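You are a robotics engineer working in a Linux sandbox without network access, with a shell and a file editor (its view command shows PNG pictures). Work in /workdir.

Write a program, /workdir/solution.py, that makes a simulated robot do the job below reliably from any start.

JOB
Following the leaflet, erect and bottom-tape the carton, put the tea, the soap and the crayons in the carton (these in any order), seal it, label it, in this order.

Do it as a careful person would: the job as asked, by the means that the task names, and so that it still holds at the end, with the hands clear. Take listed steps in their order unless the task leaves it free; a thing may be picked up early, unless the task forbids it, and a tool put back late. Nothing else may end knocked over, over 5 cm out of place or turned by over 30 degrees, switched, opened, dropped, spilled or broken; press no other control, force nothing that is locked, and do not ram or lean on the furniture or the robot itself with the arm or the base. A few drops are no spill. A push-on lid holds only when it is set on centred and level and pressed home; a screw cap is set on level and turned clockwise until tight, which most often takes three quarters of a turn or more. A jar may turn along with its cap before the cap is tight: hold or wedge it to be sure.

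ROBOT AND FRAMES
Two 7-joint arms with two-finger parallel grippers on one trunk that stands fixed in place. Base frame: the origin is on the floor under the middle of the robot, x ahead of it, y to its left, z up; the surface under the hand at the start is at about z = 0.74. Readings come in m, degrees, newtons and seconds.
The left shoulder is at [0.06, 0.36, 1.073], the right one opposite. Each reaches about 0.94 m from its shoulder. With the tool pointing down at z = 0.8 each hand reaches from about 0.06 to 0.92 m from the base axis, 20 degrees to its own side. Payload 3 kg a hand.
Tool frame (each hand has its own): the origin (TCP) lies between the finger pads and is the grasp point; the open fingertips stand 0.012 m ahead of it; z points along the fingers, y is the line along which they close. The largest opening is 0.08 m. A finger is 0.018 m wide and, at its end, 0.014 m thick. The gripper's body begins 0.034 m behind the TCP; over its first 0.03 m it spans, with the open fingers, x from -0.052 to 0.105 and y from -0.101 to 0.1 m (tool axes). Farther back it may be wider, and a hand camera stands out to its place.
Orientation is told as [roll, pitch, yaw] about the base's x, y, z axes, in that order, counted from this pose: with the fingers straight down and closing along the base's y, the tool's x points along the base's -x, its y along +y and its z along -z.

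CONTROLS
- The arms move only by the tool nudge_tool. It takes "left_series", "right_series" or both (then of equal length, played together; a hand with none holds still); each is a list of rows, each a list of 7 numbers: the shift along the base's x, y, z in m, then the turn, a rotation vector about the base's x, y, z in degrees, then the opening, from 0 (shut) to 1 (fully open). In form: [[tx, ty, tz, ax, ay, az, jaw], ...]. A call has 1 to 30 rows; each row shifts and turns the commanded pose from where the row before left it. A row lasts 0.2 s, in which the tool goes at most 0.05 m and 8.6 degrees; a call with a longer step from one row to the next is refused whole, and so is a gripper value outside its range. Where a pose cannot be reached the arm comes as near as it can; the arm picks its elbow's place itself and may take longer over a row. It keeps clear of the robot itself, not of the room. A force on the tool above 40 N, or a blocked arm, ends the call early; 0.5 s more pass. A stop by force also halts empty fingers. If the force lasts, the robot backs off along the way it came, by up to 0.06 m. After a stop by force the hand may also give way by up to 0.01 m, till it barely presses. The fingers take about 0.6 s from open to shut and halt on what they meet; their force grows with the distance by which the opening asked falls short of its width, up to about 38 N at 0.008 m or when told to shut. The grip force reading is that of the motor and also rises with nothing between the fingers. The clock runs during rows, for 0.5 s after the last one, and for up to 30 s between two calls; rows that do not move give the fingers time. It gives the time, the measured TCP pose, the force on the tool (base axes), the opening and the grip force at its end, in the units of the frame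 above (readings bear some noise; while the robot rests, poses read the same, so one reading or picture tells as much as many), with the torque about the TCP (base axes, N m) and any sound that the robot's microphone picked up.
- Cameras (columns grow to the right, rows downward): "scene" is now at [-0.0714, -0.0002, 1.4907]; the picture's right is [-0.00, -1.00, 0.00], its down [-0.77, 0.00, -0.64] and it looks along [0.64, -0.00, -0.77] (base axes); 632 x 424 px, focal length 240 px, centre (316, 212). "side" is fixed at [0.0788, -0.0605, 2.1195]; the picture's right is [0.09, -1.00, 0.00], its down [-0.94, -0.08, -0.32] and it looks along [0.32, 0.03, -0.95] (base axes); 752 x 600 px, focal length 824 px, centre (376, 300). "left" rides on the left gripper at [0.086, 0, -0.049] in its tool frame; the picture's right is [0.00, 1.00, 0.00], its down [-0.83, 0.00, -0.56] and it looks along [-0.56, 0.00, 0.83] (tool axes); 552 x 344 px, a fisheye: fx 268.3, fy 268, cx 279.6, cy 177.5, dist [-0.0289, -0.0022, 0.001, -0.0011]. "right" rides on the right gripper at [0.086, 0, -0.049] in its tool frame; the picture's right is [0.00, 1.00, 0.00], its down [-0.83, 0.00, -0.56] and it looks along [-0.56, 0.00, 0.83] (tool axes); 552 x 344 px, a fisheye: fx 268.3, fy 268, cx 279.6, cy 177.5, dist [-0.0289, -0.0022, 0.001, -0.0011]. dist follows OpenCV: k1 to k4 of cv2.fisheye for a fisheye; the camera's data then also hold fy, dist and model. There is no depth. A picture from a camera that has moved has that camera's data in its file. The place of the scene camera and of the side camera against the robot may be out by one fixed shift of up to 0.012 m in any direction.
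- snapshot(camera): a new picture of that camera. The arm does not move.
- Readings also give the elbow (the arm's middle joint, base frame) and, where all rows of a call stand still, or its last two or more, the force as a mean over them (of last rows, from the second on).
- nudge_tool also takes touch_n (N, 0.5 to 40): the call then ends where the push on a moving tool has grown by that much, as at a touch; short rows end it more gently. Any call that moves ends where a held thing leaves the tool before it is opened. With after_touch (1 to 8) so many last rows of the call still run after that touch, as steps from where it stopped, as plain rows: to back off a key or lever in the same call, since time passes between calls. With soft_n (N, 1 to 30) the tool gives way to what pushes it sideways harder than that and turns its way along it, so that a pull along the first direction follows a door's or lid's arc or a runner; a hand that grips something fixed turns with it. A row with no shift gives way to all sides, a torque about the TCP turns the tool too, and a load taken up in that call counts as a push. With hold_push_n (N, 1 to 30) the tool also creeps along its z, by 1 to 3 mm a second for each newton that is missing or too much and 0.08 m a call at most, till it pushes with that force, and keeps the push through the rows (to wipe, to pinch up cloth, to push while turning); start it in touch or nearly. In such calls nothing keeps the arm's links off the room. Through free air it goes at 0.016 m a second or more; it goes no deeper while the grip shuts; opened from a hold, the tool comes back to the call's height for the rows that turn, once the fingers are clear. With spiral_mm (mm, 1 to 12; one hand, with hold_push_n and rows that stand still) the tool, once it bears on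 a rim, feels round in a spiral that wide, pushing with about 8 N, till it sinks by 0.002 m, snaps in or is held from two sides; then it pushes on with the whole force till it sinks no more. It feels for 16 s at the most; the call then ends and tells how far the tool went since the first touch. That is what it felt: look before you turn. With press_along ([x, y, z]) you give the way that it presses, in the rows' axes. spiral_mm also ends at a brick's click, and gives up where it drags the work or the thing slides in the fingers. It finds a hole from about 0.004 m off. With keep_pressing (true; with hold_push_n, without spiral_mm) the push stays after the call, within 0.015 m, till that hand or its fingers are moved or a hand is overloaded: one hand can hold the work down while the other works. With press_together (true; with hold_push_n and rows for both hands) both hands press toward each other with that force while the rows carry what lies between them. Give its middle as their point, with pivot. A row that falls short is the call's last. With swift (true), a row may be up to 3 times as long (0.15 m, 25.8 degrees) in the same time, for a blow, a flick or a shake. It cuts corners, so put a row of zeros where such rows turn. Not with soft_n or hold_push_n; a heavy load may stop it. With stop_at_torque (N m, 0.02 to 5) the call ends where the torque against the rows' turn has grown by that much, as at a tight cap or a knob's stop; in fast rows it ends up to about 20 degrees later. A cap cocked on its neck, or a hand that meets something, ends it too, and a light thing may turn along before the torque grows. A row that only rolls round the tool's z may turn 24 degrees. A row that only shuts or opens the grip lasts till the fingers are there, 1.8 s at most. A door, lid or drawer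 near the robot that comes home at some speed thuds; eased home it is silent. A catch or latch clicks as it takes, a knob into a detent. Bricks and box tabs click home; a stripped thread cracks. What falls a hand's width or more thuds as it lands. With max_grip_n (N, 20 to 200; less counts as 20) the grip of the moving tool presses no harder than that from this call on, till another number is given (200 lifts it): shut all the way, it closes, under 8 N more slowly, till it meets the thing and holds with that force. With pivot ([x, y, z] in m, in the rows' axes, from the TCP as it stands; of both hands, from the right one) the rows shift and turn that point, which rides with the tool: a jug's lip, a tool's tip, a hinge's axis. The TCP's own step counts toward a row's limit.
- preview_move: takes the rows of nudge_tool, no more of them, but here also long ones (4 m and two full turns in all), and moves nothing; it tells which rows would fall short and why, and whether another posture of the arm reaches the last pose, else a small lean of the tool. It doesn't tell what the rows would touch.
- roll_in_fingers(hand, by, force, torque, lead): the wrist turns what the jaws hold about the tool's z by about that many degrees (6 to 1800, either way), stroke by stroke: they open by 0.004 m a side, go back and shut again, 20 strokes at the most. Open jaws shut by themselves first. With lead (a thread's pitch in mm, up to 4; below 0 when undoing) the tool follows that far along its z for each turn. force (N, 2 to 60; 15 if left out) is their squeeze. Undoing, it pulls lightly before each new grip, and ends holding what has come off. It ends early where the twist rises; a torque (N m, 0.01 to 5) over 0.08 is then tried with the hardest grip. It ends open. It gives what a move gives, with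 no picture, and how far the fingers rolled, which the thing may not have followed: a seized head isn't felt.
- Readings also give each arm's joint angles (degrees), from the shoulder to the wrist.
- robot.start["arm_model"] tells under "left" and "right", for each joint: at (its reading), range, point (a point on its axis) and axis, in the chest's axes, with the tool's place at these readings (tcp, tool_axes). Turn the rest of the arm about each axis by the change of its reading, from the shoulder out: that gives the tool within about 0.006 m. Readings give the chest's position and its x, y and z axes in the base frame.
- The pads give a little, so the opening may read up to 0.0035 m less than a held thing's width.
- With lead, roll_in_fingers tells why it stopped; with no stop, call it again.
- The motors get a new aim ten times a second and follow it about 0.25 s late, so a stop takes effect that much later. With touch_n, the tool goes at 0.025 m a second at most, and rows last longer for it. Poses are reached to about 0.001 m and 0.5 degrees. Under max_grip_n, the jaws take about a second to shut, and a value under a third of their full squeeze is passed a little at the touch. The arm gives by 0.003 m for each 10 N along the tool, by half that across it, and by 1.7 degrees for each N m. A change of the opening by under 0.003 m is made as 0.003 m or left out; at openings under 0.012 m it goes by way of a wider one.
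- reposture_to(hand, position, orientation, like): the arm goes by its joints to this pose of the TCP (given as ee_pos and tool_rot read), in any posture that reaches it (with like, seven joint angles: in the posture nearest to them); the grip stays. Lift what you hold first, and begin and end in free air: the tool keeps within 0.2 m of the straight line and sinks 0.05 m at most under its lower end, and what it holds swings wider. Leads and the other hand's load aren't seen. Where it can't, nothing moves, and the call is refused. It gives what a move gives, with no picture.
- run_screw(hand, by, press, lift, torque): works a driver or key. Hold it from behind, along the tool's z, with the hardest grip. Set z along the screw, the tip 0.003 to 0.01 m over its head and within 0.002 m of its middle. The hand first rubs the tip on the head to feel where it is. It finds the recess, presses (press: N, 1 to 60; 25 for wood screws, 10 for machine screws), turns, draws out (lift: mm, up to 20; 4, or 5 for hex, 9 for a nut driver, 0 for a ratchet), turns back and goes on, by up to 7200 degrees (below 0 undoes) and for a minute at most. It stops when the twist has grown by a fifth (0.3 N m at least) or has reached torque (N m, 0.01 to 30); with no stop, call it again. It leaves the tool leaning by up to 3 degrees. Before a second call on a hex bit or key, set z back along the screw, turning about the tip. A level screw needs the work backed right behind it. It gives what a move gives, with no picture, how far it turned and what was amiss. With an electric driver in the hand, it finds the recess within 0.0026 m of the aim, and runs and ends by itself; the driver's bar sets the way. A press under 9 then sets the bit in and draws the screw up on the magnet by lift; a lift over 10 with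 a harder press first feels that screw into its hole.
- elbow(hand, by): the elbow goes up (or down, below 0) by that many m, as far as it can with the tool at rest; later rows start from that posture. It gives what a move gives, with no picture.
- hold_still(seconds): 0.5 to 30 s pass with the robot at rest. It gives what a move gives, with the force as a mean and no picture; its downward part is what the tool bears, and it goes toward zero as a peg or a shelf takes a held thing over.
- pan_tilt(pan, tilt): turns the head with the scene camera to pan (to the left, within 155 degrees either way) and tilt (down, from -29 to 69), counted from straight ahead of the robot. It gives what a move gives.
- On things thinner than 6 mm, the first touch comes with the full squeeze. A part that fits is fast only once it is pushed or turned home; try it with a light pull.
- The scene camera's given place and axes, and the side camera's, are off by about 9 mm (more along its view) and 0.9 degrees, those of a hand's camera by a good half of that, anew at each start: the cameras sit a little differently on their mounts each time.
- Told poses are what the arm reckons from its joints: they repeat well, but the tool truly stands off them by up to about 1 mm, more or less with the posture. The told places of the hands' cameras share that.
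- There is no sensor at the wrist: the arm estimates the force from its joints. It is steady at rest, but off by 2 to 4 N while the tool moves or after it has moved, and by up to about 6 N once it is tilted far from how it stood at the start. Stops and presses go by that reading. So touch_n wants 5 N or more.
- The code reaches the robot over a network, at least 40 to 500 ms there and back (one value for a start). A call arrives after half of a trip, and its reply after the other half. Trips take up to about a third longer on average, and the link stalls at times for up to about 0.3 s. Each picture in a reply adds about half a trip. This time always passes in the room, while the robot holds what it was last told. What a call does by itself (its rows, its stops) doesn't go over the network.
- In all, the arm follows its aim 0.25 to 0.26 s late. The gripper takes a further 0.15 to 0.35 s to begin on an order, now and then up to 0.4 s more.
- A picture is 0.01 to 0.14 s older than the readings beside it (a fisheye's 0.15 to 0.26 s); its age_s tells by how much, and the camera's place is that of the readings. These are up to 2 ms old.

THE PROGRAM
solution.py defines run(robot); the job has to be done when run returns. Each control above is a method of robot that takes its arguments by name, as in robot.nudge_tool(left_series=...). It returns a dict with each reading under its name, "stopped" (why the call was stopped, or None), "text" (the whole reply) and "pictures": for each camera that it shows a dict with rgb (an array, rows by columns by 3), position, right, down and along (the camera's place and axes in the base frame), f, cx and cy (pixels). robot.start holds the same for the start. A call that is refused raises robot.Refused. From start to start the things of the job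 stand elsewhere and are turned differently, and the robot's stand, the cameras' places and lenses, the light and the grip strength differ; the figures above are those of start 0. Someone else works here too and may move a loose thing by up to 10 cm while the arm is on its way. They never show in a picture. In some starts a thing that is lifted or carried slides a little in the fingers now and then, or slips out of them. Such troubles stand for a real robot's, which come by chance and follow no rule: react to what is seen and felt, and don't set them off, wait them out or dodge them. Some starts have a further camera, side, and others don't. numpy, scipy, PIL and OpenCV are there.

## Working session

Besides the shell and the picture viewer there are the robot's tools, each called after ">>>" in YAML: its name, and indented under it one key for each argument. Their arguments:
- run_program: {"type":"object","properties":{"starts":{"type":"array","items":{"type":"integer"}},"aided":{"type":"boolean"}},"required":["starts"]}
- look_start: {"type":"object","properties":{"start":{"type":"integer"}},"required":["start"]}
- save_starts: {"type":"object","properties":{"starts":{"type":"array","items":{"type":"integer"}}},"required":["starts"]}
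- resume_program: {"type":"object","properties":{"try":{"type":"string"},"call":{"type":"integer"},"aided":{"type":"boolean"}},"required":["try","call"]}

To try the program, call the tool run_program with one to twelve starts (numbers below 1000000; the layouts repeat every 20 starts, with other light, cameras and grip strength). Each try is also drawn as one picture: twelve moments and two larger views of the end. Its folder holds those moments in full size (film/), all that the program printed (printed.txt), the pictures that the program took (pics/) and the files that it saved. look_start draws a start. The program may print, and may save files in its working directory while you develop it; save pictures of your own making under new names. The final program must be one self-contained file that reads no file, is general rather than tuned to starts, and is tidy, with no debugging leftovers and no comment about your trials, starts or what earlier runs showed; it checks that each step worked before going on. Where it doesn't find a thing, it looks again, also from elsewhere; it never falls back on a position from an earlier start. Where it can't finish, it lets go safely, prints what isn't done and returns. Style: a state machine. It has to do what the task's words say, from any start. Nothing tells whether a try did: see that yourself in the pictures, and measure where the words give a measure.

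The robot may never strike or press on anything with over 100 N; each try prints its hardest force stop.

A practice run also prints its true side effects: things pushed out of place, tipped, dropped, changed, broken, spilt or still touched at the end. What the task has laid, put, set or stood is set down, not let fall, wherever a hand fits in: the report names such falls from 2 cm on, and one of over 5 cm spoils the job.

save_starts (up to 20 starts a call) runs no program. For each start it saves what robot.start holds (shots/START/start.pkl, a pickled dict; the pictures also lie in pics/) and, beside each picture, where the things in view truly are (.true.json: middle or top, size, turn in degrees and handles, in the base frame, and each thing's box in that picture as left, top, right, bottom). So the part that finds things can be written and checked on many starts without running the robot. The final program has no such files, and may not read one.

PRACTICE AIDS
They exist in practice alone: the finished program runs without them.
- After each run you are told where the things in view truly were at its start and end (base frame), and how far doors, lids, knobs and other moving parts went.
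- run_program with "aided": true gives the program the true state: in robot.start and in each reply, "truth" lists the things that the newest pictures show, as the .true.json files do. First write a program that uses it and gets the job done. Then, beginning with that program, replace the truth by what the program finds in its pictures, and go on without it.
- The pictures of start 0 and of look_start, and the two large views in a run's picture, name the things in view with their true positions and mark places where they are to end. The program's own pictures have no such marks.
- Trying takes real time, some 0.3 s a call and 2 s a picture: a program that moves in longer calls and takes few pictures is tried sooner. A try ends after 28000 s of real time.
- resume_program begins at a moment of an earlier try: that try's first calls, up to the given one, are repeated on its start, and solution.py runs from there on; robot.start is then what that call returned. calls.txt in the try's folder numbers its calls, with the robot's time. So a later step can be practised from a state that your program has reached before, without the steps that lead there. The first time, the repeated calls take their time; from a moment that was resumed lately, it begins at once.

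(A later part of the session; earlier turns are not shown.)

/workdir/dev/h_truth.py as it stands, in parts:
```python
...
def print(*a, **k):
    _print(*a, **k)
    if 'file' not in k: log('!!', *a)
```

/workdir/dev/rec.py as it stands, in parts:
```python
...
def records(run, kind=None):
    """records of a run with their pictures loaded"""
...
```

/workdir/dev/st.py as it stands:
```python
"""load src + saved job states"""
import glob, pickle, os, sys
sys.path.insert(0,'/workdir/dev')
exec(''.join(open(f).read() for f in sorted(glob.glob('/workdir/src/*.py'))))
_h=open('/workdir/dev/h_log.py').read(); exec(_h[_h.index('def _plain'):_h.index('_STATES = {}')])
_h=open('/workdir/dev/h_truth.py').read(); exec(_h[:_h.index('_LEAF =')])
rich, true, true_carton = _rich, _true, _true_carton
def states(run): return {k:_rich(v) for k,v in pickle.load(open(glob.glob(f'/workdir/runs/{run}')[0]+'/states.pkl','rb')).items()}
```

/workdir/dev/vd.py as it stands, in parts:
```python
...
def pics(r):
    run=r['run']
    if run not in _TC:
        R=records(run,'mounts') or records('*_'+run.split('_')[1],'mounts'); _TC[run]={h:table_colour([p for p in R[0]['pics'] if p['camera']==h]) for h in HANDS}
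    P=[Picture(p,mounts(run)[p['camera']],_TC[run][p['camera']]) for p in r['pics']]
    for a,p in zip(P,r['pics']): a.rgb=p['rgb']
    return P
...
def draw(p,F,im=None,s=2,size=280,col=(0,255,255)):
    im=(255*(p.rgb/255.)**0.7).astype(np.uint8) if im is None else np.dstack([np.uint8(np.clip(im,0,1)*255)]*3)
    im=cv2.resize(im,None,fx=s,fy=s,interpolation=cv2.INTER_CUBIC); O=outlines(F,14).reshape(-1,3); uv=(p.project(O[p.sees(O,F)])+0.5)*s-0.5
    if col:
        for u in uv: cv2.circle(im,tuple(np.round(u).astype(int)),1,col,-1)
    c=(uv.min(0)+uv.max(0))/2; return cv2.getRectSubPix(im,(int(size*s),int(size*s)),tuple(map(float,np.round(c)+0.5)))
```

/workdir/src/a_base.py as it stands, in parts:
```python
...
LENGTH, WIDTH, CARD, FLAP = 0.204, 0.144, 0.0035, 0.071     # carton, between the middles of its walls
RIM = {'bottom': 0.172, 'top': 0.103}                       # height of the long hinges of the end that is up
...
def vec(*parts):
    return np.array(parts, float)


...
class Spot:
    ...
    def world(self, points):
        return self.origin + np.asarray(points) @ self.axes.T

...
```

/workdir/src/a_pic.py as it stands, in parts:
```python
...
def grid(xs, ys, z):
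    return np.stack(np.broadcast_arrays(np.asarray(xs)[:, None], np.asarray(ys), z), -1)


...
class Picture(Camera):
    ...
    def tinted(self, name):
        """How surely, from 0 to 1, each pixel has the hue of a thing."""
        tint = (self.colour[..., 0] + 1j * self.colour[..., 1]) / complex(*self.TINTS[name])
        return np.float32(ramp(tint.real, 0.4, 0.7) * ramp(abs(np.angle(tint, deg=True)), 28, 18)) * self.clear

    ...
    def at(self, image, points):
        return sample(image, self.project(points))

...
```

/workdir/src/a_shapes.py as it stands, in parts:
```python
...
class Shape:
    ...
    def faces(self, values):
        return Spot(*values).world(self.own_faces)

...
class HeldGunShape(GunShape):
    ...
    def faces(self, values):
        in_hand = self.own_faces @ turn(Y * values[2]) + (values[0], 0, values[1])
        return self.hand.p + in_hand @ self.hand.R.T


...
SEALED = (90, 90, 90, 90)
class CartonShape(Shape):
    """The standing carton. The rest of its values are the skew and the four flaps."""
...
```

```bash
cd /workdir && cat src/c_plan.py; cat S; cat B; cat dev/h_truth.py; cat dev/rec.py dev/vd.py
```

```text
# ---------------------------------------------------------------------------- hand poses of the steps
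# flat: the folded carton's middle, heading from its short panel to its long one; the bottom flaps are
# on its right. box: the standing carton's middle, heading along the seam; the front wall is on its left.

def pinning(flat, height):
    """The left fingertips on the short panel of the flat carton."""
    return touching(flat(-0.105, 0, height), leaning(flat.a, 33, True), 0.7, (-0.008, 0, 0.012))


def lifting_flap(flat, angle, radius):
    """One right pad against the edge of the long bottom flap, which has risen by angle."""
    tilt = np.interp(angle, (25, 65), (15, 25))
    edge = flat(0.049, -0.051 - radius * cos(angle), 0.009 + radius * sin(angle))
    return touching(edge, tool_axes(flat.n * sin(tilt) - UP * cos(tilt), flat.a), 0.75, (0, 0.03, 0.005))


def opening(stand, skew):
    """The right hand holds the standing tube by its back flap; a left finger swings the short wall out to skew."""
    box = stand.moved(by=90 - skew / 2)
    wall, flap = level(box.heading + skew), UP * cos(28) - box.n * sin(28)
    corner = box(0.1) - 0.07 * wall
    pushed = corner + 0.115 * wall + 0.004 * level(box.heading + skew - 90) + 0.155 * UP
    held = corner - 0.08 * box.a - 0.002 * box.n + (RIM['bottom'] + 0.003) * UP + 0.047 * flap
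    return (touching(pushed, leaning(-stand.n, 78, True), 1.0, (0, -0.04, 0.011)),
            Pose(held, tool_axes(-flap, -box.a), 0.0))


def squeezing(box, start_skew, skew, gap=0.0):
    """Shut fingertips on the tube's two sharp corners, as far apart as these are at skew."""
    line = unit(LENGTH * box.a + WIDTH * level(box.heading + start_skew))
    half = np.linalg.norm(0.2 * X + 0.14 * level(skew)) / 2 + 0.001 + gap
    facing = level(heading_of(line) + np.interp(skew, (110, 160), (0, 20)))
    return tuple(touching(box(up=0.15) + s * half * line, leaning(-s * facing, 80, True), 0.0) for s in (1, -1))


def holding_front_flap(box, skew, flaps, end):
    fold = turn(box.a * flaps[2])
    return Pose(box(up=RIM[end]) + WIDTH / 2 * level(box.heading + skew) + 0.056 * fold @ UP, fold @ leaning(box.a, 0))


def spreading(box, rim, side, angle, lever):
    """Shut fingertips inside a long flap that leans outward by angle."""
    radius = np.interp(angle, (80, 100), (lever, 0.044))
    point = box(0, side * (0.069 + radius * sin(angle)), rim + radius * cos(angle))
    R = leaning(-side * box.n, np.interp(angle, (30, 80), (20, 0)))
    return touching(point, R, 0.0, (0.008 * np.clip((90 - angle) / 10, -1, 1), 0, 0.012))


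def folding_end(box, rim, end, angle, radius, inward=-0.003):
    """Shut right fingertips on top of the edge of a short flap (end: 1 far, -1 near), folded in by angle."""
    ahead = end * (0.098 - radius * sin(angle) + 0.002 * cos(angle) - inward)
    return touching(box(ahead, 0.005, rim - 0.004 + radius * cos(angle) + CARD * sin(angle)), leaning(box.n, 0), 0.0)


def holding_ends(box, rim, depth):
    """The open right fingers on both short flaps."""
    return touching(box(0, -0.045, rim - depth), leaning(box.n, 0), 1.0)


def folding_side(box, rim, side, angle):
    """Shut fingertips outside a long flap that is folded in by angle."""
    radius, tilt = np.interp(angle, (-30, 50), (0.066, 0.05)), np.interp(angle, (-70, -40, 0, 60), (70, 82, 70, 62))
    point = box(0, side * (0.07 - radius * sin(angle) + CARD * cos(angle)), rim + radius * cos(angle) + CARD * sin(angle))
    part = (-0.008 * np.clip((angle + tilt - 90) / 20, -1, 1), 0, 0.012)
    return touching(point, leaning(-side * box.n, tilt, True), 0.0, part)


def beside_flap(box, rim, side, angle):
    return folding_side(box, rim, side, angle).shifted(side * 0.025 * box.n)


def holding_seam(box, rim, depth):
    """The right fingers on both long flaps at the far end."""
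    return touching(box(0.062, 0, rim + CARD - depth), leaning(level(box.heading + 140), 30), 0.9, (0.006, 0, 0.012))


def holding_lid(box, rim, depth):
    """The right fingers on the near right corner of the shut flaps."""
    return touching(box(-0.06, -0.045, rim + CARD - depth), leaning(box.n, 20), 0.3, (0.008, 0, 0.012))


# The roller's way as (ahead, height over the rim, the gun's dip, share of the twist). On a wall the hand is
# twisted against the handle, which turns a little between the pads and so presses the roller on like a spring.
# Raising the gun at the far wall brings the blade to the tape.
TAPE_START = ((-0.125, 0.09, 96, 0), (-0.125, -0.054, 96, 0))
TAPE_NEAR = ((-0.108, -0.049, 96, 0), (-0.108, -0.039, 96, 0.7), (-0.108, 0.003, 96, 0.7))
TAPE_CORNER = ((-0.108, 0.007, 98, 0.1), (-0.106, 0.018, 100, 0), (-0.1, 0.027, 102, 0), (-0.092, 0.026, 103, 0))
TAPE_LAND = ((-0.091, 0.013, 103, 0), (-0.045, 0.013, 112, 0))
TAPE_TOP = ((-0.02, 0.013, 102, 0), (0.0, 0.013, 90, 0), (0.05, 0.012, 70, 0), (0.1, 0.009, 55, 0))
TAPE_FAR = ((0.107, 0.012, 50, 0), (0.119, 0.012, 40, 0), (0.122, -0.003, 32, 0), (0.114, -0.005, 32, 0),
            (0.114, -0.012, 32, -1), (0.114, -0.047, 34, -1))
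TAPE_CUT = tuple((np.interp(dip, (52, 70), (0.114, 0.121)), -0.047, dip, -1) for dip in range(46, 71, 4))
TAPE_END = ((0.135, -0.04, 60, 0), (0.135, 0.08, 80, 0))


def taping(box, rim, way, slip=(0, 0, 0), twist=10):
    """The left hand's poses that take the gun's roller along a way. slip: how the gun has moved between the pads."""
    poses = []
    for ahead, height, dip, share in way:
        nose = -cos(dip) * box.a - sin(dip) * UP
        grip = box(ahead, 0, rim + height) - np.stack([nose, np.cross(box.n, nose), box.n], 1) @ ROLLER
        R = tool_axes(-box.n, nose) @ turn(UP * share * twist) @ turn(Y * slip[2])
        poses.append(touching(grip, R, None, (slip[0], 0, slip[1])))
    return poses


def gripping_gun(gun, rolled=0.0):
    """The left hand on the handle of the gun, which lies on the table or is rolled up on the rim of its roll."""
    rim, roll = gun(0.046, 0.061), turn(-rolled * gun.a)
    return Pose(rim + roll @ (gun(*GUN_GRIP) - rim), roll @ tool_axes(-UP, gun.a))


def clamping(box, side, turned, gap, lift=0.0):
    """Open fingertips gap off a long wall of the carton, which is turned by 0 to 180 from bottom up to upright."""
    slant = np.interp(turned, (0, 180), (35, -25))
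    low = 0.105 if turned < 90 else RIM['bottom'] + CARD - 0.105
    height = 0.18 * sin(turned) + low * abs(cos(turned)) ** 1.5 + lift
    point = box(0, side * ((WIDTH + CARD) / 2 + gap + 0.008 * abs(sin(slant))), height)
    return touching(point, turn(box.n * turned) @ leaning(-side * box.n, 90 - slant), 1.0)


def pushing_parcel(box, side, gap):
    """Open fingertips gap off a long wall of the sealed carton."""
    return touching(box(0, side * ((WIDTH + CARD) / 2 + gap), 0.075), leaning(-side * box.n, 50), 1.0, (-0.008, 0, 0.012))


# The hand does not fit into the carton. So a low thing that goes on its floor is taken at one end and
# aslant, and hangs down to the floor when the hand stands upright; the crayons go on the soap.
Style = namedtuple('Style', 'off_centre tilt over_top')
MOVING = Style(0, 0, -0.004), Style(0.015, 25, -0.004)
PACKING = {'tea': Style(0.014, 0, 0.003), 'soap': Style(0.037, 23, 0.005), 'crayons': Style(0.006, 0, 0.002)}
BERTHS = {'tea': (-0.04, 180), 'soap': (0.018, 0), 'crayons': (0.035, 0)}       # the hand's place along the carton, and its yaw


def packing_style(name, size):
    return PACKING[name] if size == GOODS[name] else Style(0.006 if name == 'tea' else 0, 0, 0.002)


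def gripping_good(spot, size, style):
    return Pose(spot(-style.off_centre, 0, size[2] + style.over_top), leaning(spot.a, style.tilt), (size[1] + 0.016) / 0.08)


def holding_label(label, ahead, height, jaw=None):
    """The right hand from behind and left of the label, which slopes down and ahead from between its fingers."""
    return Pose(label(ahead, 0.004, height), tool_axes(unit(label.a - UP) - label.n, -label.n), jaw)


def label_place(box):
    return box.moved(0, WIDTH / 4 - 0.001, 180)


def laying_label(label, lid, laid):
    """The right hand's pose when that much of the label's length lies on the lid."""
    free = (LABEL[0] - 0.008 - laid) * cos(45)
    return holding_label(label, LABEL[0] / 2 - laid - free, lid + free)


def pressing_label(label, ahead, left, height):
    return touching(label(ahead, left, height), leaning(label.n, 45), 0.0, (0.008, 0, 0.012))


# ---------------------------------------------------------------------------- room and reach

class Block:
    """The room that a thing takes; its near face may lean back by slope."""

    def __init__(self, spot, size, slope=0.0):
        self.spot, self.size, self.slope = spot, size, slope

    def gap(self, balls):
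        """How far the nearest of some balls (x, y, z, radius) keeps off."""
        a, n, z = np.moveaxis(self.spot.local(balls[..., :3]), -1, 0)
        length, width, height = self.size
        front = (self.slope * z - a - length / 2) / np.hypot(1, self.slope)
        out = np.stack([np.maximum(front, a - length / 2), abs(n) - width / 2, z - height])
        return (np.linalg.norm(np.maximum(out, 0), axis=0) + np.minimum(out.max(0), 0) - balls[..., 3]).min(-1)


def gun_blocks(gun):
    return [Block(gun.moved(-0.08, -0.016), (0.14, 0.024, 0.042)), Block(gun.moved(0.046, 0.008), (0.105, 0.11, 0.058)),
            Block(gun.moved(0.125, -0.04), (0.06, 0.05, 0.058))]


def carton_blocks(box):
    """The upright carton, its long flaps spread."""
    return [Block(box, (0.21, 0.15, 0.175)), Block(box, (0.2, 0.28, 0.135))]


GUN_BALLS = ((-0.108, 0, 0, 0.016), (0.168, 0.037, 0, 0.027))


def hand_balls(pose, load=()):
    """The hand as balls (x, y, z, radius)."""
    half = 0.04 * (pose.jaw or 0)
    balls = [(0, y, z, r) for y in np.linspace(-0.08, 0.08, 7) for z, r in ((-0.056, 0.023), (-0.087, 0.026), (-0.135, 0.022))]
    balls += [(-0.032, 0, -0.063, 0.027), (0.09, 0, -0.068, 0.022), (0, 0, -0.15, 0.046), (0, 0, -0.235, 0.05)]
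    balls += [(0, s * (half + y), z, r) for s in (1, -1) for y, z, r in ((0.007, 0.004, 0.008), (0.016, -0.022, 0.011))]
    balls = np.array(balls + list(load))
    return np.c_[pose.p + balls[:, :3] @ pose.R.T, balls[:, 3]]


def sheet(spot, length, width, height=0.0, spacing=0.06):
    """Points (balls without size) all over a level rectangle."""
    points = product(*(np.linspace(-side / 2, side / 2, int(side / spacing) + 2) for side in (length, width)))
    return np.array([(*spot(a, n, height), 0) for a, n in points])


def spread_over(places, balls):
    """A copy of the balls for each of the places."""
    return np.c_[places, np.zeros(len(places))][:, None] + balls


def cheapest(choices):
    """Of tuples that begin with a cost, the rest of the cheapest."""
    return min(choices, key=lambda choice: choice[0])[1:]


def cramped(gap):
    return np.maximum(1 - gap / 0.04, 0) ** 4


def awkward(p, R):
    """What it costs, counted as lost room, for the right hand to come down to a pose."""
    return 0.008 * np.maximum(strain('right', p, R), strain('right', p + 0.28 * UP, R)) ** 4


class Layout:
    """What stands where on the table, and the choice of places to work in."""

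    def __init__(self, table, leaflet, label, gun, goods):
        self.table, self.gun, self.label, self.goods = table, gun, label, goods
        self.leaflet = Block(leaflet, LEAFLET, LEAFLET_SLOPE)
        self.work = self.stand = self.swept = self.open_carton = None

    def fixed_blocks(self):
        return [self.leaflet, Block(self.label.moved(0.026), FEEDER), Block(self.label, (*LABEL, FEEDER[2]))]

    def blocks(self, without=None):
        return (self.fixed_blocks() + gun_blocks(self.gun) + (carton_blocks(self.open_carton) if self.open_carton else [])
                + [good for name, good in self.goods.items() if name != without])

    def gap(self, balls, without=None):
        return np.min([block.gap(balls) for block in self.blocks(without)], 0)

    def places(self):
        places = np.array([(x, y, 0) for x in np.arange(0.34, 0.66, 0.01) for y in np.arange(-0.06, 0.35, 0.01)])
        if self.table.margin(places).max() < 0.1:
            raise Trouble('there is no place to work on the table')
        return places[self.table.margin(places) > 0.09]

    def place_costs(self, places, empty_handed, with_gun, card, footprint):
        """How cramped some steps, given about the base's axis, are at each place; and the room that they sweep."""
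        low = np.vstack([card] + [hand_balls(pose) for _, pose in empty_handed])
        swept = np.vstack([low] + [hand_balls(pose, GUN_BALLS if hand == 'left' else ()) for hand, pose in with_gun])
        gaps = [block.gap(spread_over(places, swept)) for block in self.fixed_blocks()]
        gaps += [block.gap(spread_over(places, low)) for block in gun_blocks(self.gun)]
        gaps.append(self.table.margin(spread_over(places, footprint)).min(1) + 0.01)
        strains = [strain(hand, places + pose.p, pose.R) ** 4 for hand, pose in empty_handed + with_gun]
        return sum(map(cramped, gaps)) + sum(strains), swept

    def work_costs(self, places, heading):
        box = Spot(0, 0, heading)
        poses = [(h, clamping(box, s, turned, 0.02)) for h, s in SIDE.items() for turned in (0, 30, 90, 150, 180)]
        poses += [(h, beside_flap(box, rim, s, angle)) for h, s in SIDE.items() for rim, angle in zip(RIM.values(), (-55, -80))]
        poses.append(('right', folding_end(box, RIM['bottom'], 1, 0, FLAP)))
        with_gun = [('left', pose) for rim in RIM.values() for pose in taping(box, rim, TAPE_START + TAPE_FAR[2::3] + TAPE_CUT[-1:] + TAPE_END[:1])]
        with_gun.append(('right', holding_seam(box, RIM['top'], 0)))
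        corners = [clamping(box, side, turned, -0.012).p + turn(box.n * turned) @ (end * LENGTH / 2 * box.a + up * UP)
                   for turned, side, end, up in product(range(0, 181, 15), (1, -1), (1, -1), (-0.105, 0.07))]
        card = np.vstack([sheet(box, 0.21, 0.27, 0.09), np.c_[corners, np.zeros(len(corners))]])
        return self.place_costs(places, poses, with_gun, card, sheet(box, LENGTH, WIDTH))

    def stand_costs(self, places, flat):
        stand = Spot(0, 0, 0)
        lying, tube = stand.moved(by=-90), stand.moved(by=72)
        pairs = [(pinning(lying, 0.01), lifting_flap(lying, 0, 0.08)), opening(stand, 0), opening(stand, 90),
                 squeezing(tube, 36, 36, 0.03), squeezing(tube, 36, 130)]
        card = np.vstack([sheet(Spot(0, 0, flat.heading).toward(lying, share), *FLAT) for share in np.linspace(0, 1, 13)])
        return self.place_costs(places, [item for pair in pairs for item in zip(HANDS, pair)], [], card, sheet(stand, 0.24, 0.1))

    def choose_places(self, flat):
        """Where to open the carton (stand) and where to do the rest (work): with most room and reach, and leaving room for the goods."""
        places = self.places()
        distance = np.linalg.norm((places - flat.origin)[:, :2], axis=1)
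        headings = np.arange(-45, 6, 5)
< truncated lines 286-296 >
...and_swept + (*stand, 0)] + slide)
            if self.room_for_goods():
                return
            work_costs[:, places[:, 1] < work[1] + 0.03] += 3
            stand_costs[places[:, 1] < stand[1] + 0.03] += 1

    def labelling_place(self, box):
        """Where the sealed carton leaves room at the feeder and both hands reach its lid."""
        places, spot, lid = self.places(), Spot(0, 0, box.heading), RIM['top'] + CARD
        label = label_place(spot)
        poses = [('right', laying_label(label, lid, 0.02)), ('left', pressing_label(label, 0.04, -0.012, lid))]
        costs, _ = self.place_costs(places, poses, [], *[sheet(spot, LENGTH, WIDTH)] * 2)
        at_feeder = np.vstack([hand_balls(holding_label(self.label, ahead, FEEDER[2])) for ahead in (-0.08, -0.04)])
        costs += cramped(Block(spot, (LENGTH, WIDTH, lid)).gap(spread_over(-places, at_feeder)))
        x, y, _ = places[np.argmin(costs + 0.5 * np.linalg.norm((places - box.origin)[:, :2], axis=1))]
        return Spot(x, y, box.heading)

    def room_for_goods(self):
        trial = copy(self)
        trial.goods = dict(self.goods)
        for name in self.in_the_way():
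            spot, room = trial.free_place(name)
            trial.goods[name] = Block(spot, self.goods[name].size)
            if room < 0.012:
                return False
        return True

    def in_the_way(self):
        return [name for name, good in self.goods.items() if good.gap(self.swept) < 0.02]

    def best_grip(self, name, styles, spot=None):
        """Of some ways to grip a good, from either end, the first with room for the hand: its pose, the good's spot and that room."""
        choices = []
        for rank, (style, by) in enumerate(product(styles, (0, 180))):
            turned = (spot or self.goods[name].spot).moved(by=by)
            pose = gripping_good(turned, self.goods[name].size, style)
            room = self.gap(np.vstack([hand_balls(pose), hand_balls(pose.raised(0.1))]), name)
            room = min(room, 0.008) - awkward(pose.p, pose.R)
            choices.append((1e-4 * (rank // 2) + 5e-6 * abs(wrap(turned.heading - 50)) - room, pose, turned, room))
        return cheapest(choices)

    def free_place(self, name):
        """A spot for a good, out of the way of the work and with room to take it up again; and that room."""
        good = self.goods[name]
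        places = np.array([(x, y, 0) for x in np.arange(0.25, 0.85, 0.01) for y in np.arange(-0.6, 0.4, 0.01)])
        low = self.swept[self.swept[:, 2] - self.swept[:, 3] < TABLE + good.size[2] + 0.025]
        work_gap = (np.linalg.norm(places[:, None, :2] - low[:, :2], axis=2) - low[:, 3]).min(1) - 0.055
        choices = []
        for heading in range(-30, 121, 30):
            spot = Spot(0, 0, heading)
            body = spread_over(places, sheet(spot, *good.size[:2]))
            poses = [gripping_good(spot, good.size, style) for style in (MOVING[0], packing_style(name, good.size))]
            hands = spread_over(places, np.vstack([*map(hand_balls, poses)]))
            room = np.min([work_gap - 0.02, self.gap(body, name), self.table.margin(body).min(1) - 0.01, self.gap(hands, name) + 0.01,
                           *[block.gap(hands) + 0.01 for block in carton_blocks(self.work)]], 0)
            cost = (-np.minimum(room, 0.03) + 3 * sum(awkward(places + pose.p, pose.R) for pose in poses)
                    + 0.01 * np.linalg.norm((places - good.spot.origin)[:, :2], axis=1))
            choices.append((cost.min(), Spot(*places[cost.argmin(), :2], heading), room[cost.argmin()]))
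        return cheapest(choices)

    def best_drag(self, name):
        """Shut fingertips on top of a good, and the shift that slides it to where it can be gripped."""
        good, shifts = self.goods[name], []
        for distance, heading in product((0.02, 0.04, 0.06), range(0, 360, 30)):
            shift = distance * level(heading)
            spot = Spot(*(good.spot.origin + shift)[:2], good.spot.heading)
            body = np.vstack([sheet(good.spot.toward(spot, share), *good.size[:2], spacing=0.015) for share in (0.5, 1)])
            room = min(self.best_grip(name, MOVING, spot)[2], self.gap(body, name) + 0.005, self.table.margin(spot.origin) - 0.025)
            shifts.append((0.01 * distance - room, shift))
        poses = [touching(good.spot(up=good.size[2]), leaning(level(yaw), 0), 0.0) for yaw in range(-60, 151, 15)]
        return max(poses, key=lambda pose: self.gap(hand_balls(pose), name) - awkward(pose.p, pose.R)), *cheapest(shifts)
#!/bin/bash
# S run : states, troubles and vision errors per start
for d in /workdir/runs/$1*; do echo "# $(basename $d) $(tail -1 $d/log.txt): $(grep '^==' $d/log.txt | grep -v 'inspect\|check_\|survey' | awk '{n=split($2,a,"_"); printf "%s ", substr(a[1],1,n>1?1:3) substr(a[2],1,3)}')"; awk '/^[0-9]+ /{n=$1} /ERR|FAILED|^!!|REFUSED xx/{print "  " n, $0} /share (taped|labelled|gun_in|flat_in)/{s=s" "substr($2,1,1) sprintf("%d",$4*100)} /share holds/&&$4>0.003{s=s" "substr($3,1,2) sprintf("%d",$4*100)} END{print "  " s}' $d/log.txt | cut -c1-170; done
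#!/usr/bin/env python3
"""B [truth] [stop=a,b] [resume=RUN@CALL] [extra=file] | B final"""
import sys, glob, pickle
a = dict((x.split('=') + [''])[:2] for x in sys.argv[1:])
s = '\n\n\n'.join(open(f).read().strip('\n') for f in sorted(glob.glob('/workdir/src/*.py'))) + '\n'
if 'final' not in a:
    res = None
    if 'resume' in a:
        r, c = a['resume'].split('@'); st = pickle.load(open(glob.glob(f'/workdir/runs/{int(r.split("_")[0]):03d}_start{(r+"_*").split("_")[1]}/states.pkl')[0], 'rb'))[int(c)]
        if 'state' in a: st[0]['state'] = a['state']
        res = (int(c), pickle.dumps(st))
    s += f"\nTRUTH = {'truth' in a}; STOP = {a.get('stop', '').split(',')}; RESUME = {res!r}\n"
    s += open('/workdir/dev/h_log.py').read() + open('/workdir/dev/h_truth.py').read()
    if 'extra' in a: s += open(a['extra']).read()
open('/workdir/solution.py', 'w').write(s); compile(s, 'solution.py', 'exec')


# ==== dev harness: truth instead of vision
def _true_carton(T, end):
    w = {k: np.array(T[f'carton {k} wall']['centre']) for k in ('left', 'right', 'back') if f'carton {k} wall' in T}
    k = next(iter(w)); t = T[f'carton {k} wall']; th = t['now'] if k != 'back' else 180 - t['now']; yc = -unit(np.array(t['axis']))
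    if 'left' in w and 'right' in w: xc = unit(w['right'] - w['left'])
    else:
        n = [n for n in T if n.startswith(('carton front', 'carton back')) and 'flap' in n][0]
        xc = unit(np.array(T[n]['axis'])) * (1 if ('back' in n) == ('bottom' in n) else -1)
    zc = np.cross(xc, yc); s = cos(th) * xc + sin(th) * zc
    m = np.mean([w[k] + {'left': 0.1 * xc, 'right': -0.1 * xc, 'back': -0.07 * s}[k] for k in w], 0)
    names = ('right', 'left', 'front', 'back') if end == 'bottom' else ('left', 'right', 'front', 'back')
    return Carton(Spot(m[0], m[1], heading_of(-xc if end == 'bottom' else xc)), th if end == 'bottom' else 180 - th,
                  tuple(T.get(f'carton {n} {end} flap', {}).get('now') for n in names), end)
def _true(kind, T, *a):
    S = lambda n, d=0: Spot(*T[n]['centre'][:2], T[n]['yaw'] + d)
    if kind == 'carton': return _true_carton(T, a[-1].end)
    if kind == 'good': return S(a[0], 90)
    if kind == 'gun': return S('red tape gun')
    if kind == 'slip':
        g = T['red tape gun']; c, h = ((np.array(v) - a[0].p) @ a[0].R for v in (g['centre'], g['handles'][0]))
        p = np.degrees(np.arctan2(c[2] - h[2], c[0] - h[0])); return tuple(round(float(v), 4) for v in (c[0] + GUN_GRIP[0] * cos(p), c[2] + GUN_GRIP[0] * sin(p), p))
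    if kind == 'label': return S('return waybill', 90)
    if kind == 'flat':
        if 'carton left wall' in T and 'carton back wall' in T:
            l, b = (np.array(T[f'carton {k} wall']['centre']) for k in ('left', 'back')); return Spot(*b[:2], heading_of(b - l)).moved(-0.069)
        return Spot(*T['carton inside']['top'][:2], T['carton inside']['yaw']).moved(0.071, 0.044)
def _table_from_scene(p):
    xs = np.arange(0.15, 1.25, 0.005); ys = np.arange(-0.8, 0.9, 0.005)
    P = np.stack(list(np.meshgrid(xs, ys, indexing='ij')) + [np.full((len(xs), len(ys)), 0.74)], -1); d = P - p['position']
    uv = (np.stack([d @ p['right'], d @ p['down']], -1) / (d @ p['along'])[..., None] * p['f'] + (p['cx'], p['cy'])).astype(np.float32)
    im = cv2.remap(cv2.GaussianBlur(p['rgb'], (0, 0), 0.7), uv[..., 0], uv[..., 1], 1).astype(float) + 1
    L = np.log(im); c = np.stack([L[..., 0] - L[..., 1], L[..., 2] - L[..., 1], L[..., 1] * 0.12], -1)
    s = c[60:130, 100:290].reshape(-1, 3)[::7]; s = s[s[:, 1] < -0.04]
    ref = s[np.argmax((np.linalg.norm(s[:, None] - s[None], axis=2) < 0.02).sum(1))]
    m = cv2.morphologyEx((np.linalg.norm(c - ref, axis=2) < 0.05).astype(np.uint8), cv2.MORPH_OPEN, np.ones((4, 4)))
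    n, lab, st, _ = cv2.connectedComponentsWithStats(m); keep = [k for k in range(1, n) if st[k, 4] > 300 and (lab[60:130, 100:290] == k).any()]
    h = cv2.boxPoints(cv2.minAreaRect(P[np.isin(lab, keep)][:, :2].astype(np.float32))).astype(float)
    return h if cv2.contourArea(h.astype(np.float32), True) > 0 else h[::-1]
_LEAF = {(0.69, -0.245): (0.865, 0.2, 0), (0.541, -0.24): (0.765, 0.065, 2.0), (0.513, -0.205): (0.79, 0.12, -12), (0.565, -0.19): (0.88, 0.16, 2), (0.602, -0.144): (0.89, 0.19, 1), (0.615, -0.24): (0.91, 0.16, 2), (0.505, -0.139): (0.81, 0.11, -2), (0.566, -0.345): (0.82, 0.0, 0), (0.538, -0.064): (0.83, 0.19, -16), (0.655, -0.103): (0.84, 0.09, 0), (0.665, -0.24): (0.95, 0.05, 3), (0.586, -0.089): (0.829, 0.289, -18.0), (0.664, -0.109): (0.92, 0.25, -11), (0.59, -0.257): (0.84, 0.02, 0), (0.583, -0.201): (0.808, 0.236, 7.0), (0.504, -0.304): (0.907, 0.011, 8.0), (0.507, -0.213): (0.722, 0.163, -6.0), (0.632, -0.262): (0.806, 0.083, -7.0), (0.496, -0.146): (0.8, 0.15, 9)}
def _record(kind, pics, args, T, result=None):
    _REC.append(dict(kind=kind, pics=[{k: v for k, v in p.items() if k != 'rgb'} for p in pics], args=_plain(args), T=dict(T), result=_plain(result)))
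    _pickle.dump(_REC, open('rec.pkl', 'wb'))
_LAST = [[], None]; _DBG = []
_develop = Eyes.develop
def _dev(self, snaps): _LAST[0] = [p for _, p in snaps]; _record('look', _LAST[0], (), {}); return _develop(self, snaps)
Eyes.develop = _dev
_fit = Shape.fit
def _f(self, *a):
    r = _fit(self, *a); _DBG.append((*self.dbg, bool(r))); return r
Shape.fit = _f
_share = Eyes.share
def _s(self, colour, points):
    r = _share(self, colour, points); log('   share', _sys._getframe(1).f_code.co_name, colour, round(float(r), 3)); return r
Eyes.share = _s
def _watch(method, kind):
    inner = getattr(Eyes, method)
    def outer(self, *a):
        _DBG.clear(); hand = self.arms.pose('left')
        try: r = inner(self, *a)
        except Trouble: log('   see', kind, 'FAILED', _DBG); raise
        T = {n: t for n, t in _T.items() if t['call'] >= _LAST[0][0]['call']}
        a = (hand,) if kind == 'slip' else a[:1] if kind == 'carton' else a
        if kind == 'mounts': _record(kind, _LAST[0], (), T); log('   see survey', _DBG); return r
        _record(kind, _LAST[0], a, T, r if kind != 'inplace' else bool(r))
        V = lambda v: vec(*v.box, v.skew, *[np.nan if f is None else f for f in v.flaps]) if isinstance(v, Carton) else vec(*v.spot) if isinstance(v, Block) else vec(*v)
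        F = lambda v: ' '.join('%.0f' % x if abs(x) > 9 else '%.1f' % x for x in np.r_[v[:2] * 1000, v[2:]])
        try: e = V(r) - V(_true(kind, T, *a)); e[2] = wrap(e[2], 180); err = ('ERR ' if (abs(e[:3]) > (0.004, 0.004, 2.5)).any() or (abs(e[3:]) > 8).any() else 'err ') + F(e)
        except Exception: err = ''
        log('   see', kind, a[0] if kind in ('good', 'inplace') else '', bool(r) if kind == 'inplace' else F(V(r)), getattr(r, 'size', '') if kind == 'good' else '', err, *_DBG)
        return r
    setattr(Eyes, method, outer)
for _m, _k in dict(flat='flat', carton='carton', good='good', gun='gun', label='label', gun_slip='slip', survey='mounts', good_in_place='inplace').items(): _watch(_m, _k)
_print = print
def print(*a, **k):
    _print(*a, **k)
    if 'file' not in k: log('!!', *a)
import pickle, glob, json, numpy as np, cv2
from PIL import Image
def records(run, kind=None):
    """records of a run with their pictures loaded"""
    out = []
    for d in sorted(glob.glob(f'/workdir/runs/{run}')):
        try: R = pickle.load(open(d + '/rec.pkl', 'rb'))
        except FileNotFoundError: continue
        files = {c: [(f, np.array(json.load(open(f))['position'])) for f in sorted(glob.glob(d + f'/pics/*_{c}.json'), key=lambda f: int(f.split('/')[-1].split('_')[0])) if "/000_" not in f] for c in ('left', 'right', 'scene')}
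        at = {c: 0 for c in files}; seen = {}
        for r in R:
            for p in r['pics']:
                c = p['camera']
                if p['call'] not in seen:
                    while np.abs(files[c][at[c]][1] - p.get('told', p)['position']).max() > 1e-3: at[c] += 1
                    seen[p['call']] = files[c][at[c]][0][:-4] + 'png'; at[c] += 1
                p['file'] = seen[p['call']]
            r['run'] = d.split('/')[-1]
            if kind in (None, r['kind']):
                for p in r['pics']:
                    p['rgb'] = np.array(Image.open(p['file']).convert('RGB'))
                    for k in ('position', 'right', 'down', 'along', 'dist'): p[k] = np.array(p.get(k, 0))
                out.append(r)
    return out
from st import *; import st, time, cam; from rec import records
np.set_printoptions(linewidth=200,suppress=True,precision=2)
M=pickle.load(open('/workdir/dev/mounts.pkl','rb'))
def mounts(run):
    if run not in M:
        R=records(run,'mounts')
        if not R: return M[[k for k in M if k.split('_')[1]==run.split('_')[1]][0]]
        M[run]=fit_mounts([(p['camera'],p) for p in R[0]['pics']]); pickle.dump(M,open('/workdir/dev/mounts.pkl','wb'))
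    return M[run]
_TC={}
def pics(r):
    run=r['run']
    if run not in _TC:
        R=records(run,'mounts') or records('*_'+run.split('_')[1],'mounts'); _TC[run]={h:table_colour([p for p in R[0]['pics'] if p['camera']==h]) for h in HANDS}
    P=[Picture(p,mounts(run)[p['camera']],_TC[run][p['camera']]) for p in r['pics']]
    for a,p in zip(P,r['pics']): a.rgb=p['rgb']
    return P
def outlines(faces, count):
    shares = np.arange(count)[:, None] / count
    return (faces[:, :, None] * (1 - shares) + np.roll(faces, -1, 1)[:, :, None] * shares).reshape(len(faces), -1, 3)
def draw(p,F,im=None,s=2,size=280,col=(0,255,255)):
    im=(255*(p.rgb/255.)**0.7).astype(np.uint8) if im is None else np.dstack([np.uint8(np.clip(im,0,1)*255)]*3)
    im=cv2.resize(im,None,fx=s,fy=s,interpolation=cv2.INTER_CUBIC); O=outlines(F,14).reshape(-1,3); uv=(p.project(O[p.sees(O,F)])+0.5)*s-0.5
    if col:
        for u in uv: cv2.circle(im,tuple(np.round(u).astype(int)),1,col,-1)
    c=(uv.min(0)+uv.max(0))/2; return cv2.getRectSubPix(im,(int(size*s),int(size*s)),tuple(map(float,np.round(c)+0.5)))
```

```bash
cd /workdir && cat dev/h_log.py dev/st.py dev/ed.py L T; grep '^==\|see carton' runs/070_start40/log.txt | sed -n 1,60p | cut -c1-150
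```

```text
# ==== dev harness: log + record
import sys as _sys, pickle as _pickle, traceback as _tb, time as _time
_LOG = open('log.txt', 'w'); _T = {}; _N = [0]; _REC = []
def log(*a): print(*a, file=_LOG, flush=True)
def _where():
    f = _sys._getframe(2)
    while f and not f.f_code.co_qualname.startswith(('Job', 'Eyes')): f = f.f_back
    return f'{f.f_code.co_name}+{f.f_lineno - f.f_code.co_firstlineno}' if f else ''
_call = Arms.call
def _logged(self, control, **k):
    _N[0] += 1
    err = None
    try: _call(self, control, **k)
    except Trouble as e: err = e
    except Exception as e: log(_N[0], _where(), control, 'REFUSED', e); raise
    r = self.reading; f = lambda h: ','.join(str(int(round(v))) for v in r[h + '_wrist_force'])
    hs = [h for h in HANDS if h + '_series' in k] or HANDS
    log(_N[0], _where(), control[:5], f"t{r['time_s']:.0f}", *[f"{h[0].upper()} F{f(h)} w{r[h + '_width'] * 1000:.1f} q" + ','.join(str(int(v)) for v in r[h + '_joint angles']) for h in hs],
        *[l[:150] for l in r['text'].splitlines() if l.startswith('heard') or 'out of reach' in l], r['stopped'] or '')
    if err: raise err
Arms.call = _logged
class _Spy:
    def __init__(s, robot): s.r = robot
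    def __getattr__(s, n): return getattr(s.r, n)
    def snapshot(s, camera):
        _N[0] += 1; r = s.r.snapshot(camera=camera); r['pictures'][camera].update(call=_N[0], camera=camera)
        for t in _things(r): _T[t['name']] = dict(t, call=_N[0])
        return r
def _things(r):
    t = r.get('truth') or []
    return t['things'] if isinstance(t, dict) else t
def _plain(v):
    if isinstance(v, Spot): return ('Spot', v.x, v.y, v.heading)
    if isinstance(v, Carton): return ('Carton', *map(_plain, v))
    if isinstance(v, Layout): return ('Layout', {k: _plain(x) for k, x in vars(v).items()})
    if isinstance(v, Block): return ('Block', _plain(v.spot), v.size, v.slope)
    if isinstance(v, Table): return ('Table', v.corners)
    if isinstance(v, Pose): return ('Pose', *v)
    if type(v) is dict: return {k: _plain(x) for k, x in v.items()}
    if type(v) in (list, tuple): return type(v)(map(_plain, v))
    return v
def _rich(v):
    if type(v) is tuple and v and isinstance(v[0], str) and v[0] in ('Spot', 'Carton', 'Block', 'Pose'): return globals()[v[0]](*map(_rich, v[1:]))
    if type(v) is tuple and v and isinstance(v[0], str) and v[0] == 'Layout':
        L = Layout.__new__(Layout); vars(L).update(_rich(v[1])); return L
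    if type(v) is tuple and v and isinstance(v[0], str) and v[0] == 'Table':
        L = Table.__new__(Table); L.corners = v[1]; return L
    if type(v) is dict: return {k: _rich(x) for k, x in v.items()}
    if type(v) in (list, tuple): return type(v)(map(_rich, v))
    return v
_STATES = {}
def _enter(job, name):
    log(f'== {name} @{_N[0]}')
    _STATES[_N[0]] = ({k: _plain(v) for k, v in vars(job).items() if k not in ('arms', 'eyes')} | {'state': name}, _plain(job.arms.aim),
                      {k: _plain(v) for k, v in vars(job.eyes).items() if k not in ('arms', 'robot', 'pictures')})
    _STATES[_N[0]] = _pickle.loads(_pickle.dumps(_STATES[_N[0]]))
    _pickle.dump(_STATES, open('states.pkl', 'wb'))
def _wrap_state(name):
    inner = getattr(Job, name)
    def outer(self, *a, **k):
        if self.state == name and not a: 
            _enter(self, name)
            if name in STOP and _N[0] > _N0[0]: raise SystemExit
        return inner(self, *a, **k)
    setattr(Job, name, outer)
_N0 = [0]
def run(robot):
    for n, v in list(vars(Job).items()):
        if callable(v) and not n.startswith('_') and n != 'run': _wrap_state(n)
    for t in _things(robot.start): _T[t['name']] = dict(t, call=0)
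    job = Job(_Spy(robot)); t0 = _time.time()
    if RESUME:
        _N[0] = _N0[0] = RESUME[0]; j, aim, e = _rich(_pickle.loads(RESUME[1])); vars(job).update(j); vars(job.eyes).update(e); job.arms.aim = aim
    try: job.run()
    except SystemExit: print('stopped at', job.state)
    except Exception: log(_tb.format_exc()); print(_N[0], job.state, _tb.format_exc().splitlines()[-1][:200])
    log('real', round(_time.time() - t0), 'cpu', round(_time.process_time()))
"""load src + saved job states"""
import glob, pickle, os, sys
sys.path.insert(0,'/workdir/dev')
exec(''.join(open(f).read() for f in sorted(glob.glob('/workdir/src/*.py'))))
_h=open('/workdir/dev/h_log.py').read(); exec(_h[_h.index('def _plain'):_h.index('_STATES = {}')])
_h=open('/workdir/dev/h_truth.py').read(); exec(_h[:_h.index('_LEAF =')])
rich, true, true_carton = _rich, _true, _true_carton
def states(run): return {k:_rich(v) for k,v in pickle.load(open(glob.glob(f'/workdir/runs/{run}')[0]+'/states.pkl','rb')).items()}
def sub(f,*pairs):
    f='/workdir/'+f; s=open(f).read()
    for a,b in zip(pairs[::2],pairs[1::2]):
        assert s.count(a)==1,(f,a,s.count(a)); s=s.replace(a,b)
    open(f,'w').write(s)
#!/bin/bash
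# L [run-glob] [from-call] : log without joint angles (Q=1 keeps them)
d=$(ls -d /workdir/runs/${1:-*}* | sort -V | tail -1); echo $d
awk -v f=${2:-0} -v t=${3:-9999} '/^[0-9]+ /{n=$1} n>=f && n<=t' $d/log.txt | grep -v '^  File\|^    \|^Trace' | sed -E "s/ nudge//; $( [ -z "$Q" ] && echo 's/ q[-0-9,]+//g')" | cut -c1-190
#!/bin/bash
# T run : tape logs, one line per taping
for d in /workdir/runs/$1*; do awk -v d=$(basename $d) '/^== /{if(on)print s; on=($2=="tape"); s=d" "$3} on&&/see slip/{sub(/.*slip/,"");s=s $0} on&&/ L F/&&!/ R F/{match($0,/F[-0-9,]+ w[0-9.]+/); f=substr($0,RSTART+1,RLENGTH-1); if($2!~/roll/){sub(/ w.*/,"",f); f="p" f} h=""; if(match($0,/heard: [a-z, ]+/)){h=substr($0,RSTART+7,RLENGTH-7); gsub(/rip,? ?/,"r",h); gsub(/snap,? ?/,"S",h)}; s=s " | " f " " h; if($0~/stopped/)s=s" STOP"} END{if(on)print s}' $d/log.txt; done
== survey @0
== make_room @25
== make_room @44
== lay_out @44
== lay_out @64
== stand_up @71
== inspect @88
   see carton  473 -44 73 38 0.5 1.0 -1.0 -28  err -1.1 1.0 0.8 -0.4 0.5 1.0 -1.1 -0.2 (0.87, 0.44, 48416, True) (0.6, 0.07, 18867, False)
== square @95
== inspect @101
   see carton  473 -42 52 94 0.0 4.0 1.0 -28  err -1.0 1.6 0.7 -1.6 0.0 4.0 0.9 -0.2 (0.9, 0.45, 61679, True)
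== place_tube @108
== inspect @115
   see carton  474 -39 1.0 88 -1.0 2.5 4.0 -28  err 1.0 1.3 0.7 -0.5 -1.0 2.5 3.0 -0.2 (0.91, 0.39, 56817, True)
== spread @122
== inspect @128
   see carton  473 -37 1.0 88 -1.0 2.5 -42 -43  err 1.2 1.2 -0.1 0.1 -1.0 2.5 0.8 0.4 (0.86, 0.51, 61259, True)
== fold_ends @135
== inspect @142
   see carton  477 -36 1.5 88 54 1.5 -42 -42  err 0.3 1.2 0.1 0.2 -0.5 1.5 0.7 0.9 (0.86, 0.54, 62133, True)
== fold_ends @149
== inspect @156
   see carton  474 -39 2.0 89 54 56 -42 -43  err 0.4 1.4 -0.3 0.8 -0.4 1.2 1.2 0.3 (0.84, 0.57, 57685, True)
== fold_sides @163
== inspect @176
   see carton  471 -44 2.0 87 88 88 54 54  err -0.5 0.4 0.3 -0.4 -0.6 -0.6 1.3 1.0 (0.9, 0.56, 48687, True)
== take_gun @183
== tape @200
   see carton  471 -45 2.2 87 88 88 54 53  err -0.8 0.2 0.6 -0.7 -0.6 -0.6 1.3 0.5 (0.9, 0.62, 26154, True)
== return_gun @234
== check_gun @241
== inspect @246
   see carton  472 -46 2.2 88 88 88 64 60  ERR -0.1 0.7 0.3 0.2 -2.0 -2.0 -27 -31 (0.92, 0.5, 46683, True) (0.88, 0.55, 47276, True)
== take_gun @253
== tape @270
   see carton  472 -46 2.5 87 88 88 49 59  ERR -0.4 0.7 0.5 -0.5 -2.0 -2.0 -41 -31 (0.89, 0.65, 26109, True)
== return_gun @305
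== check_gun @312
== inspect @317
   see carton  472 -46 2.2 87 88 88 64 60  ERR -0.5 0.7 0.3 -0.0 -2.0 -2.0 -27 -30 (0.92, 0.52, 47311, True) (0.88, 0.55, 47674, True)
== take_gun @324
== tape @341
   see carton  472 -46 2.5 87 88 88 50 60  ERR -0.5 0.7 0.5 -0.3 -2.0 -2.0 -41 -30 (0.89, 0.66, 26175, True)
== return_gun @377
== check_gun @384
== inspect @389
   see carton  473 -46 2.5 87 88 88 64 60  ERR -0.0 0.9 0.2 -0.0 -2.0 -2.0 -27 -31 (0.92, 0.52, 47368, True) (0.89, 0.57, 48099, True)
== take_gun @396
== tape @413
   see carton  473 -46 2.5 87 88 88 49 60  ERR -0.3 0.7 0.2 -0.5 -2.0 -2.0 -41 -31 (0.9, 0.66, 26182, True)
== return_gun @447
== check_gun @454
== inspect @459
   see carton  474 -46 2.5 87 88 88 64 60  ERR -0.3 1.2 0.5 -0.0 -2.0 -2.0 -27 -31 (0.92, 0.51, 47078, True) (0.89, 0.56, 47980, True)
== take_gun @466
== tape @483
   see carton  474 -46 2.8 87 88 88 50 60  ERR -0.3 1.2 0.8 -0.5 -2.0 -2.0 -41 -30 (0.9, 0.65, 26165, True)
== return_gun @516
== check_gun @523
== inspect @528
```

```bash
cd /workdir/dev && export OMP_NUM_THREADS=1 && cat > v9.py <<'E'
from vd import *
import sys
out=[]
for run in sys.argv[1:]:
    n=0
    for r in records(run,'carton'):
        c=rich(r['result'])
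        if not isinstance(c,Carton) or c.flaps[2]<30: continue
        t=true('carton',r['T'],c); P=pics(r)
        seam=c.box.world(grid(np.linspace(-0.095,0.095,20),(-0.008,0.008),RIM[c.end]+CARD))
        print(r['run'],r['pics'][0]['call'],[None if f is None else round(f) for f in t.flaps],[round(float(p.at(p.tinted('tape'),seam).mean()),2) for p in P])
        n+=1
        if n in (1,3) and len(P)==2: out.append(np.hstack([draw(p,CartonShape(c).faces(vec(*c.box,c.skew,*SEALED)),s=1.5,size=260,col=None) for p in P]))
        if n>=4: break
cv2.imwrite('/tmp/a.png',np.vstack([np.hstack(out[i:i+2]) for i in range(0,min(6,len(out)//2*2),2)])[...,::-1])
E
python v9.py 070_start40 070_start41 070_start42 070_start44 070_start46 070_start51; cd ..; Q=1 bash L 070_start46 280 297
```

```text
070_start40 182 [89, 89, 53, 52] [0.05, 0.0]
070_start40 202 [89, 89, 53, 52] [0.0]
070_start40 252 [90, 90, 90, 90] [0.99, 1.0]
070_start40 272 [90, 90, 90, 90] [1.0]
070_start41 202 [89, 89, 53, 52] [0.0, 0.0]
070_start41 222 [89, 89, 53, 52] [0.0]
070_start41 274 [90, 90, 90, 90] [0.56, 0.65]
070_start41 294 [90, 90, 90, 90] [1.0]
070_start42 204 [88, 88, 53, 52] [0.1, 0.0]
070_start42 224 [88, 88, 53, 52] [0.0]
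070_start42 274 [90, 90, 90, 90] [0.57, 1.0]
070_start42 294 [90, 90, 90, 90] [1.0]
070_start44 258 [89, 89, 53, 52] [0.02, 0.0]
070_start44 278 [89, 89, 53, 52] [0.0]
070_start44 329 [90, 90, 90, 90] [0.78, 1.0]
070_start44 349 [90, 90, 90, 90] [1.0]
070_start46 194 [88, 88, 53, 52] [0.01, 0.0]
070_start46 214 [88, 88, 53, 52] [0.0]
070_start46 263 [90, 90, 90, 90] [0.84, 1.0]
070_start46 283 [90, 90, 90, 90] [1.0]
070_start51 203 [89, 89, 53, 52] [0.04, 0.0]
070_start51 223 [89, 89, 53, 52] [0.0]
070_start51 273 [90, 90, 90, 90] [0.63, 1.0]
070_start51 293 [90, 90, 90, 90] [1.0]
/workdir/runs/070_start46
280 take_gun+5 repos t565 L F-4,0,-4 w21.8 q-21,25,1,91,70,123,-182 R F-1,-2,0 w79.7 q52,-28,1,141,1,55,-2 
281 take_gun+6 repos t567 L F-3,-2,-4 w21.8 q-17,-17,-1,144,65,118,-144 R F1,-2,1 w79.7 q52,-28,1,141,1,55,-2 
== tape @281
282 snapshots+4 hold_ t568 L F-3,-1,-4 w21.8 q-17,-17,-1,144,65,118,-143 R F1,-2,1 w79.7 q52,-28,1,141,1,55,-2 
   see carton  409 135 -18 87 88 88 53 68  ERR 0.3 -0.1 0.6 -0.6 -2.0 -2.0 -37 -22 (0.92, 0.71, 24719, True)
284 snapshots+3 repos t571 L F-3,-1,-4 w21.8 q-17,-17,-1,144,65,118,-143 R F1,-3,0 w79.7 q66,-35,0,145,-30,19,35 
285 snapshots+3 t572 R F0,-3,0 w79.7 q66,-35,0,145,-30,19,35 
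286 snapshots+4 hold_ t573 L F-3,-1,-4 w21.8 q-17,-17,-1,144,65,118,-143 R F0,-3,-1 w79.7 q66,-35,0,145,-30,19,35 
   see slip  1.8 1.0 0.5  err -0.8 0.0 0.3 (0.63, 0.65, 4875, True)
288 tape+11 repos t578 L F-3,-1,-6 w21.8 q-17,-17,-1,144,65,118,-143 R F-1,-3,2 w79.7 q41,11,1,107,34,60,-96 
289 tape+11 t579 R F-2,-2,2 w71.7 q40,16,2,111,37,51,-102 
290 tape+12 t580 R F0,-3,2 w71.7 q40,21,4,112,40,46,-106 
291 tape+12 t582 R F-2,-2,10 w72.0 q39,22,4,112,40,45,-106 
292 tape+12 t583 R F-3,-1,18 w72.0 q39,22,4,112,40,45,-107 
293 tape+12 t584 R F-4,-1,22 w72.0 q39,22,4,112,40,45,-107 
294 tape+12 t585 R F-4,-2,23 w72.0 q39,22,4,112,40,45,-107 
295 roll+1 t588 L F-3,-2,-6 w22.1 q-24,-37,10,173,67,116,-150 left hand out of reach, approached as far as the arm can: row 11 (row 11: the arm would meet the robot's body; short by 0.008 m 
!! tape: the left hand cannot reach its pose
== recover @295
296 withdraw+6 t591 R F-1,-2,2 w79.7 q39,22,4,112,39,45,-106 
297 withdraw+7 t591 R F1,0,2 w79.7 q39,21,4,113,39,46,-107 
```

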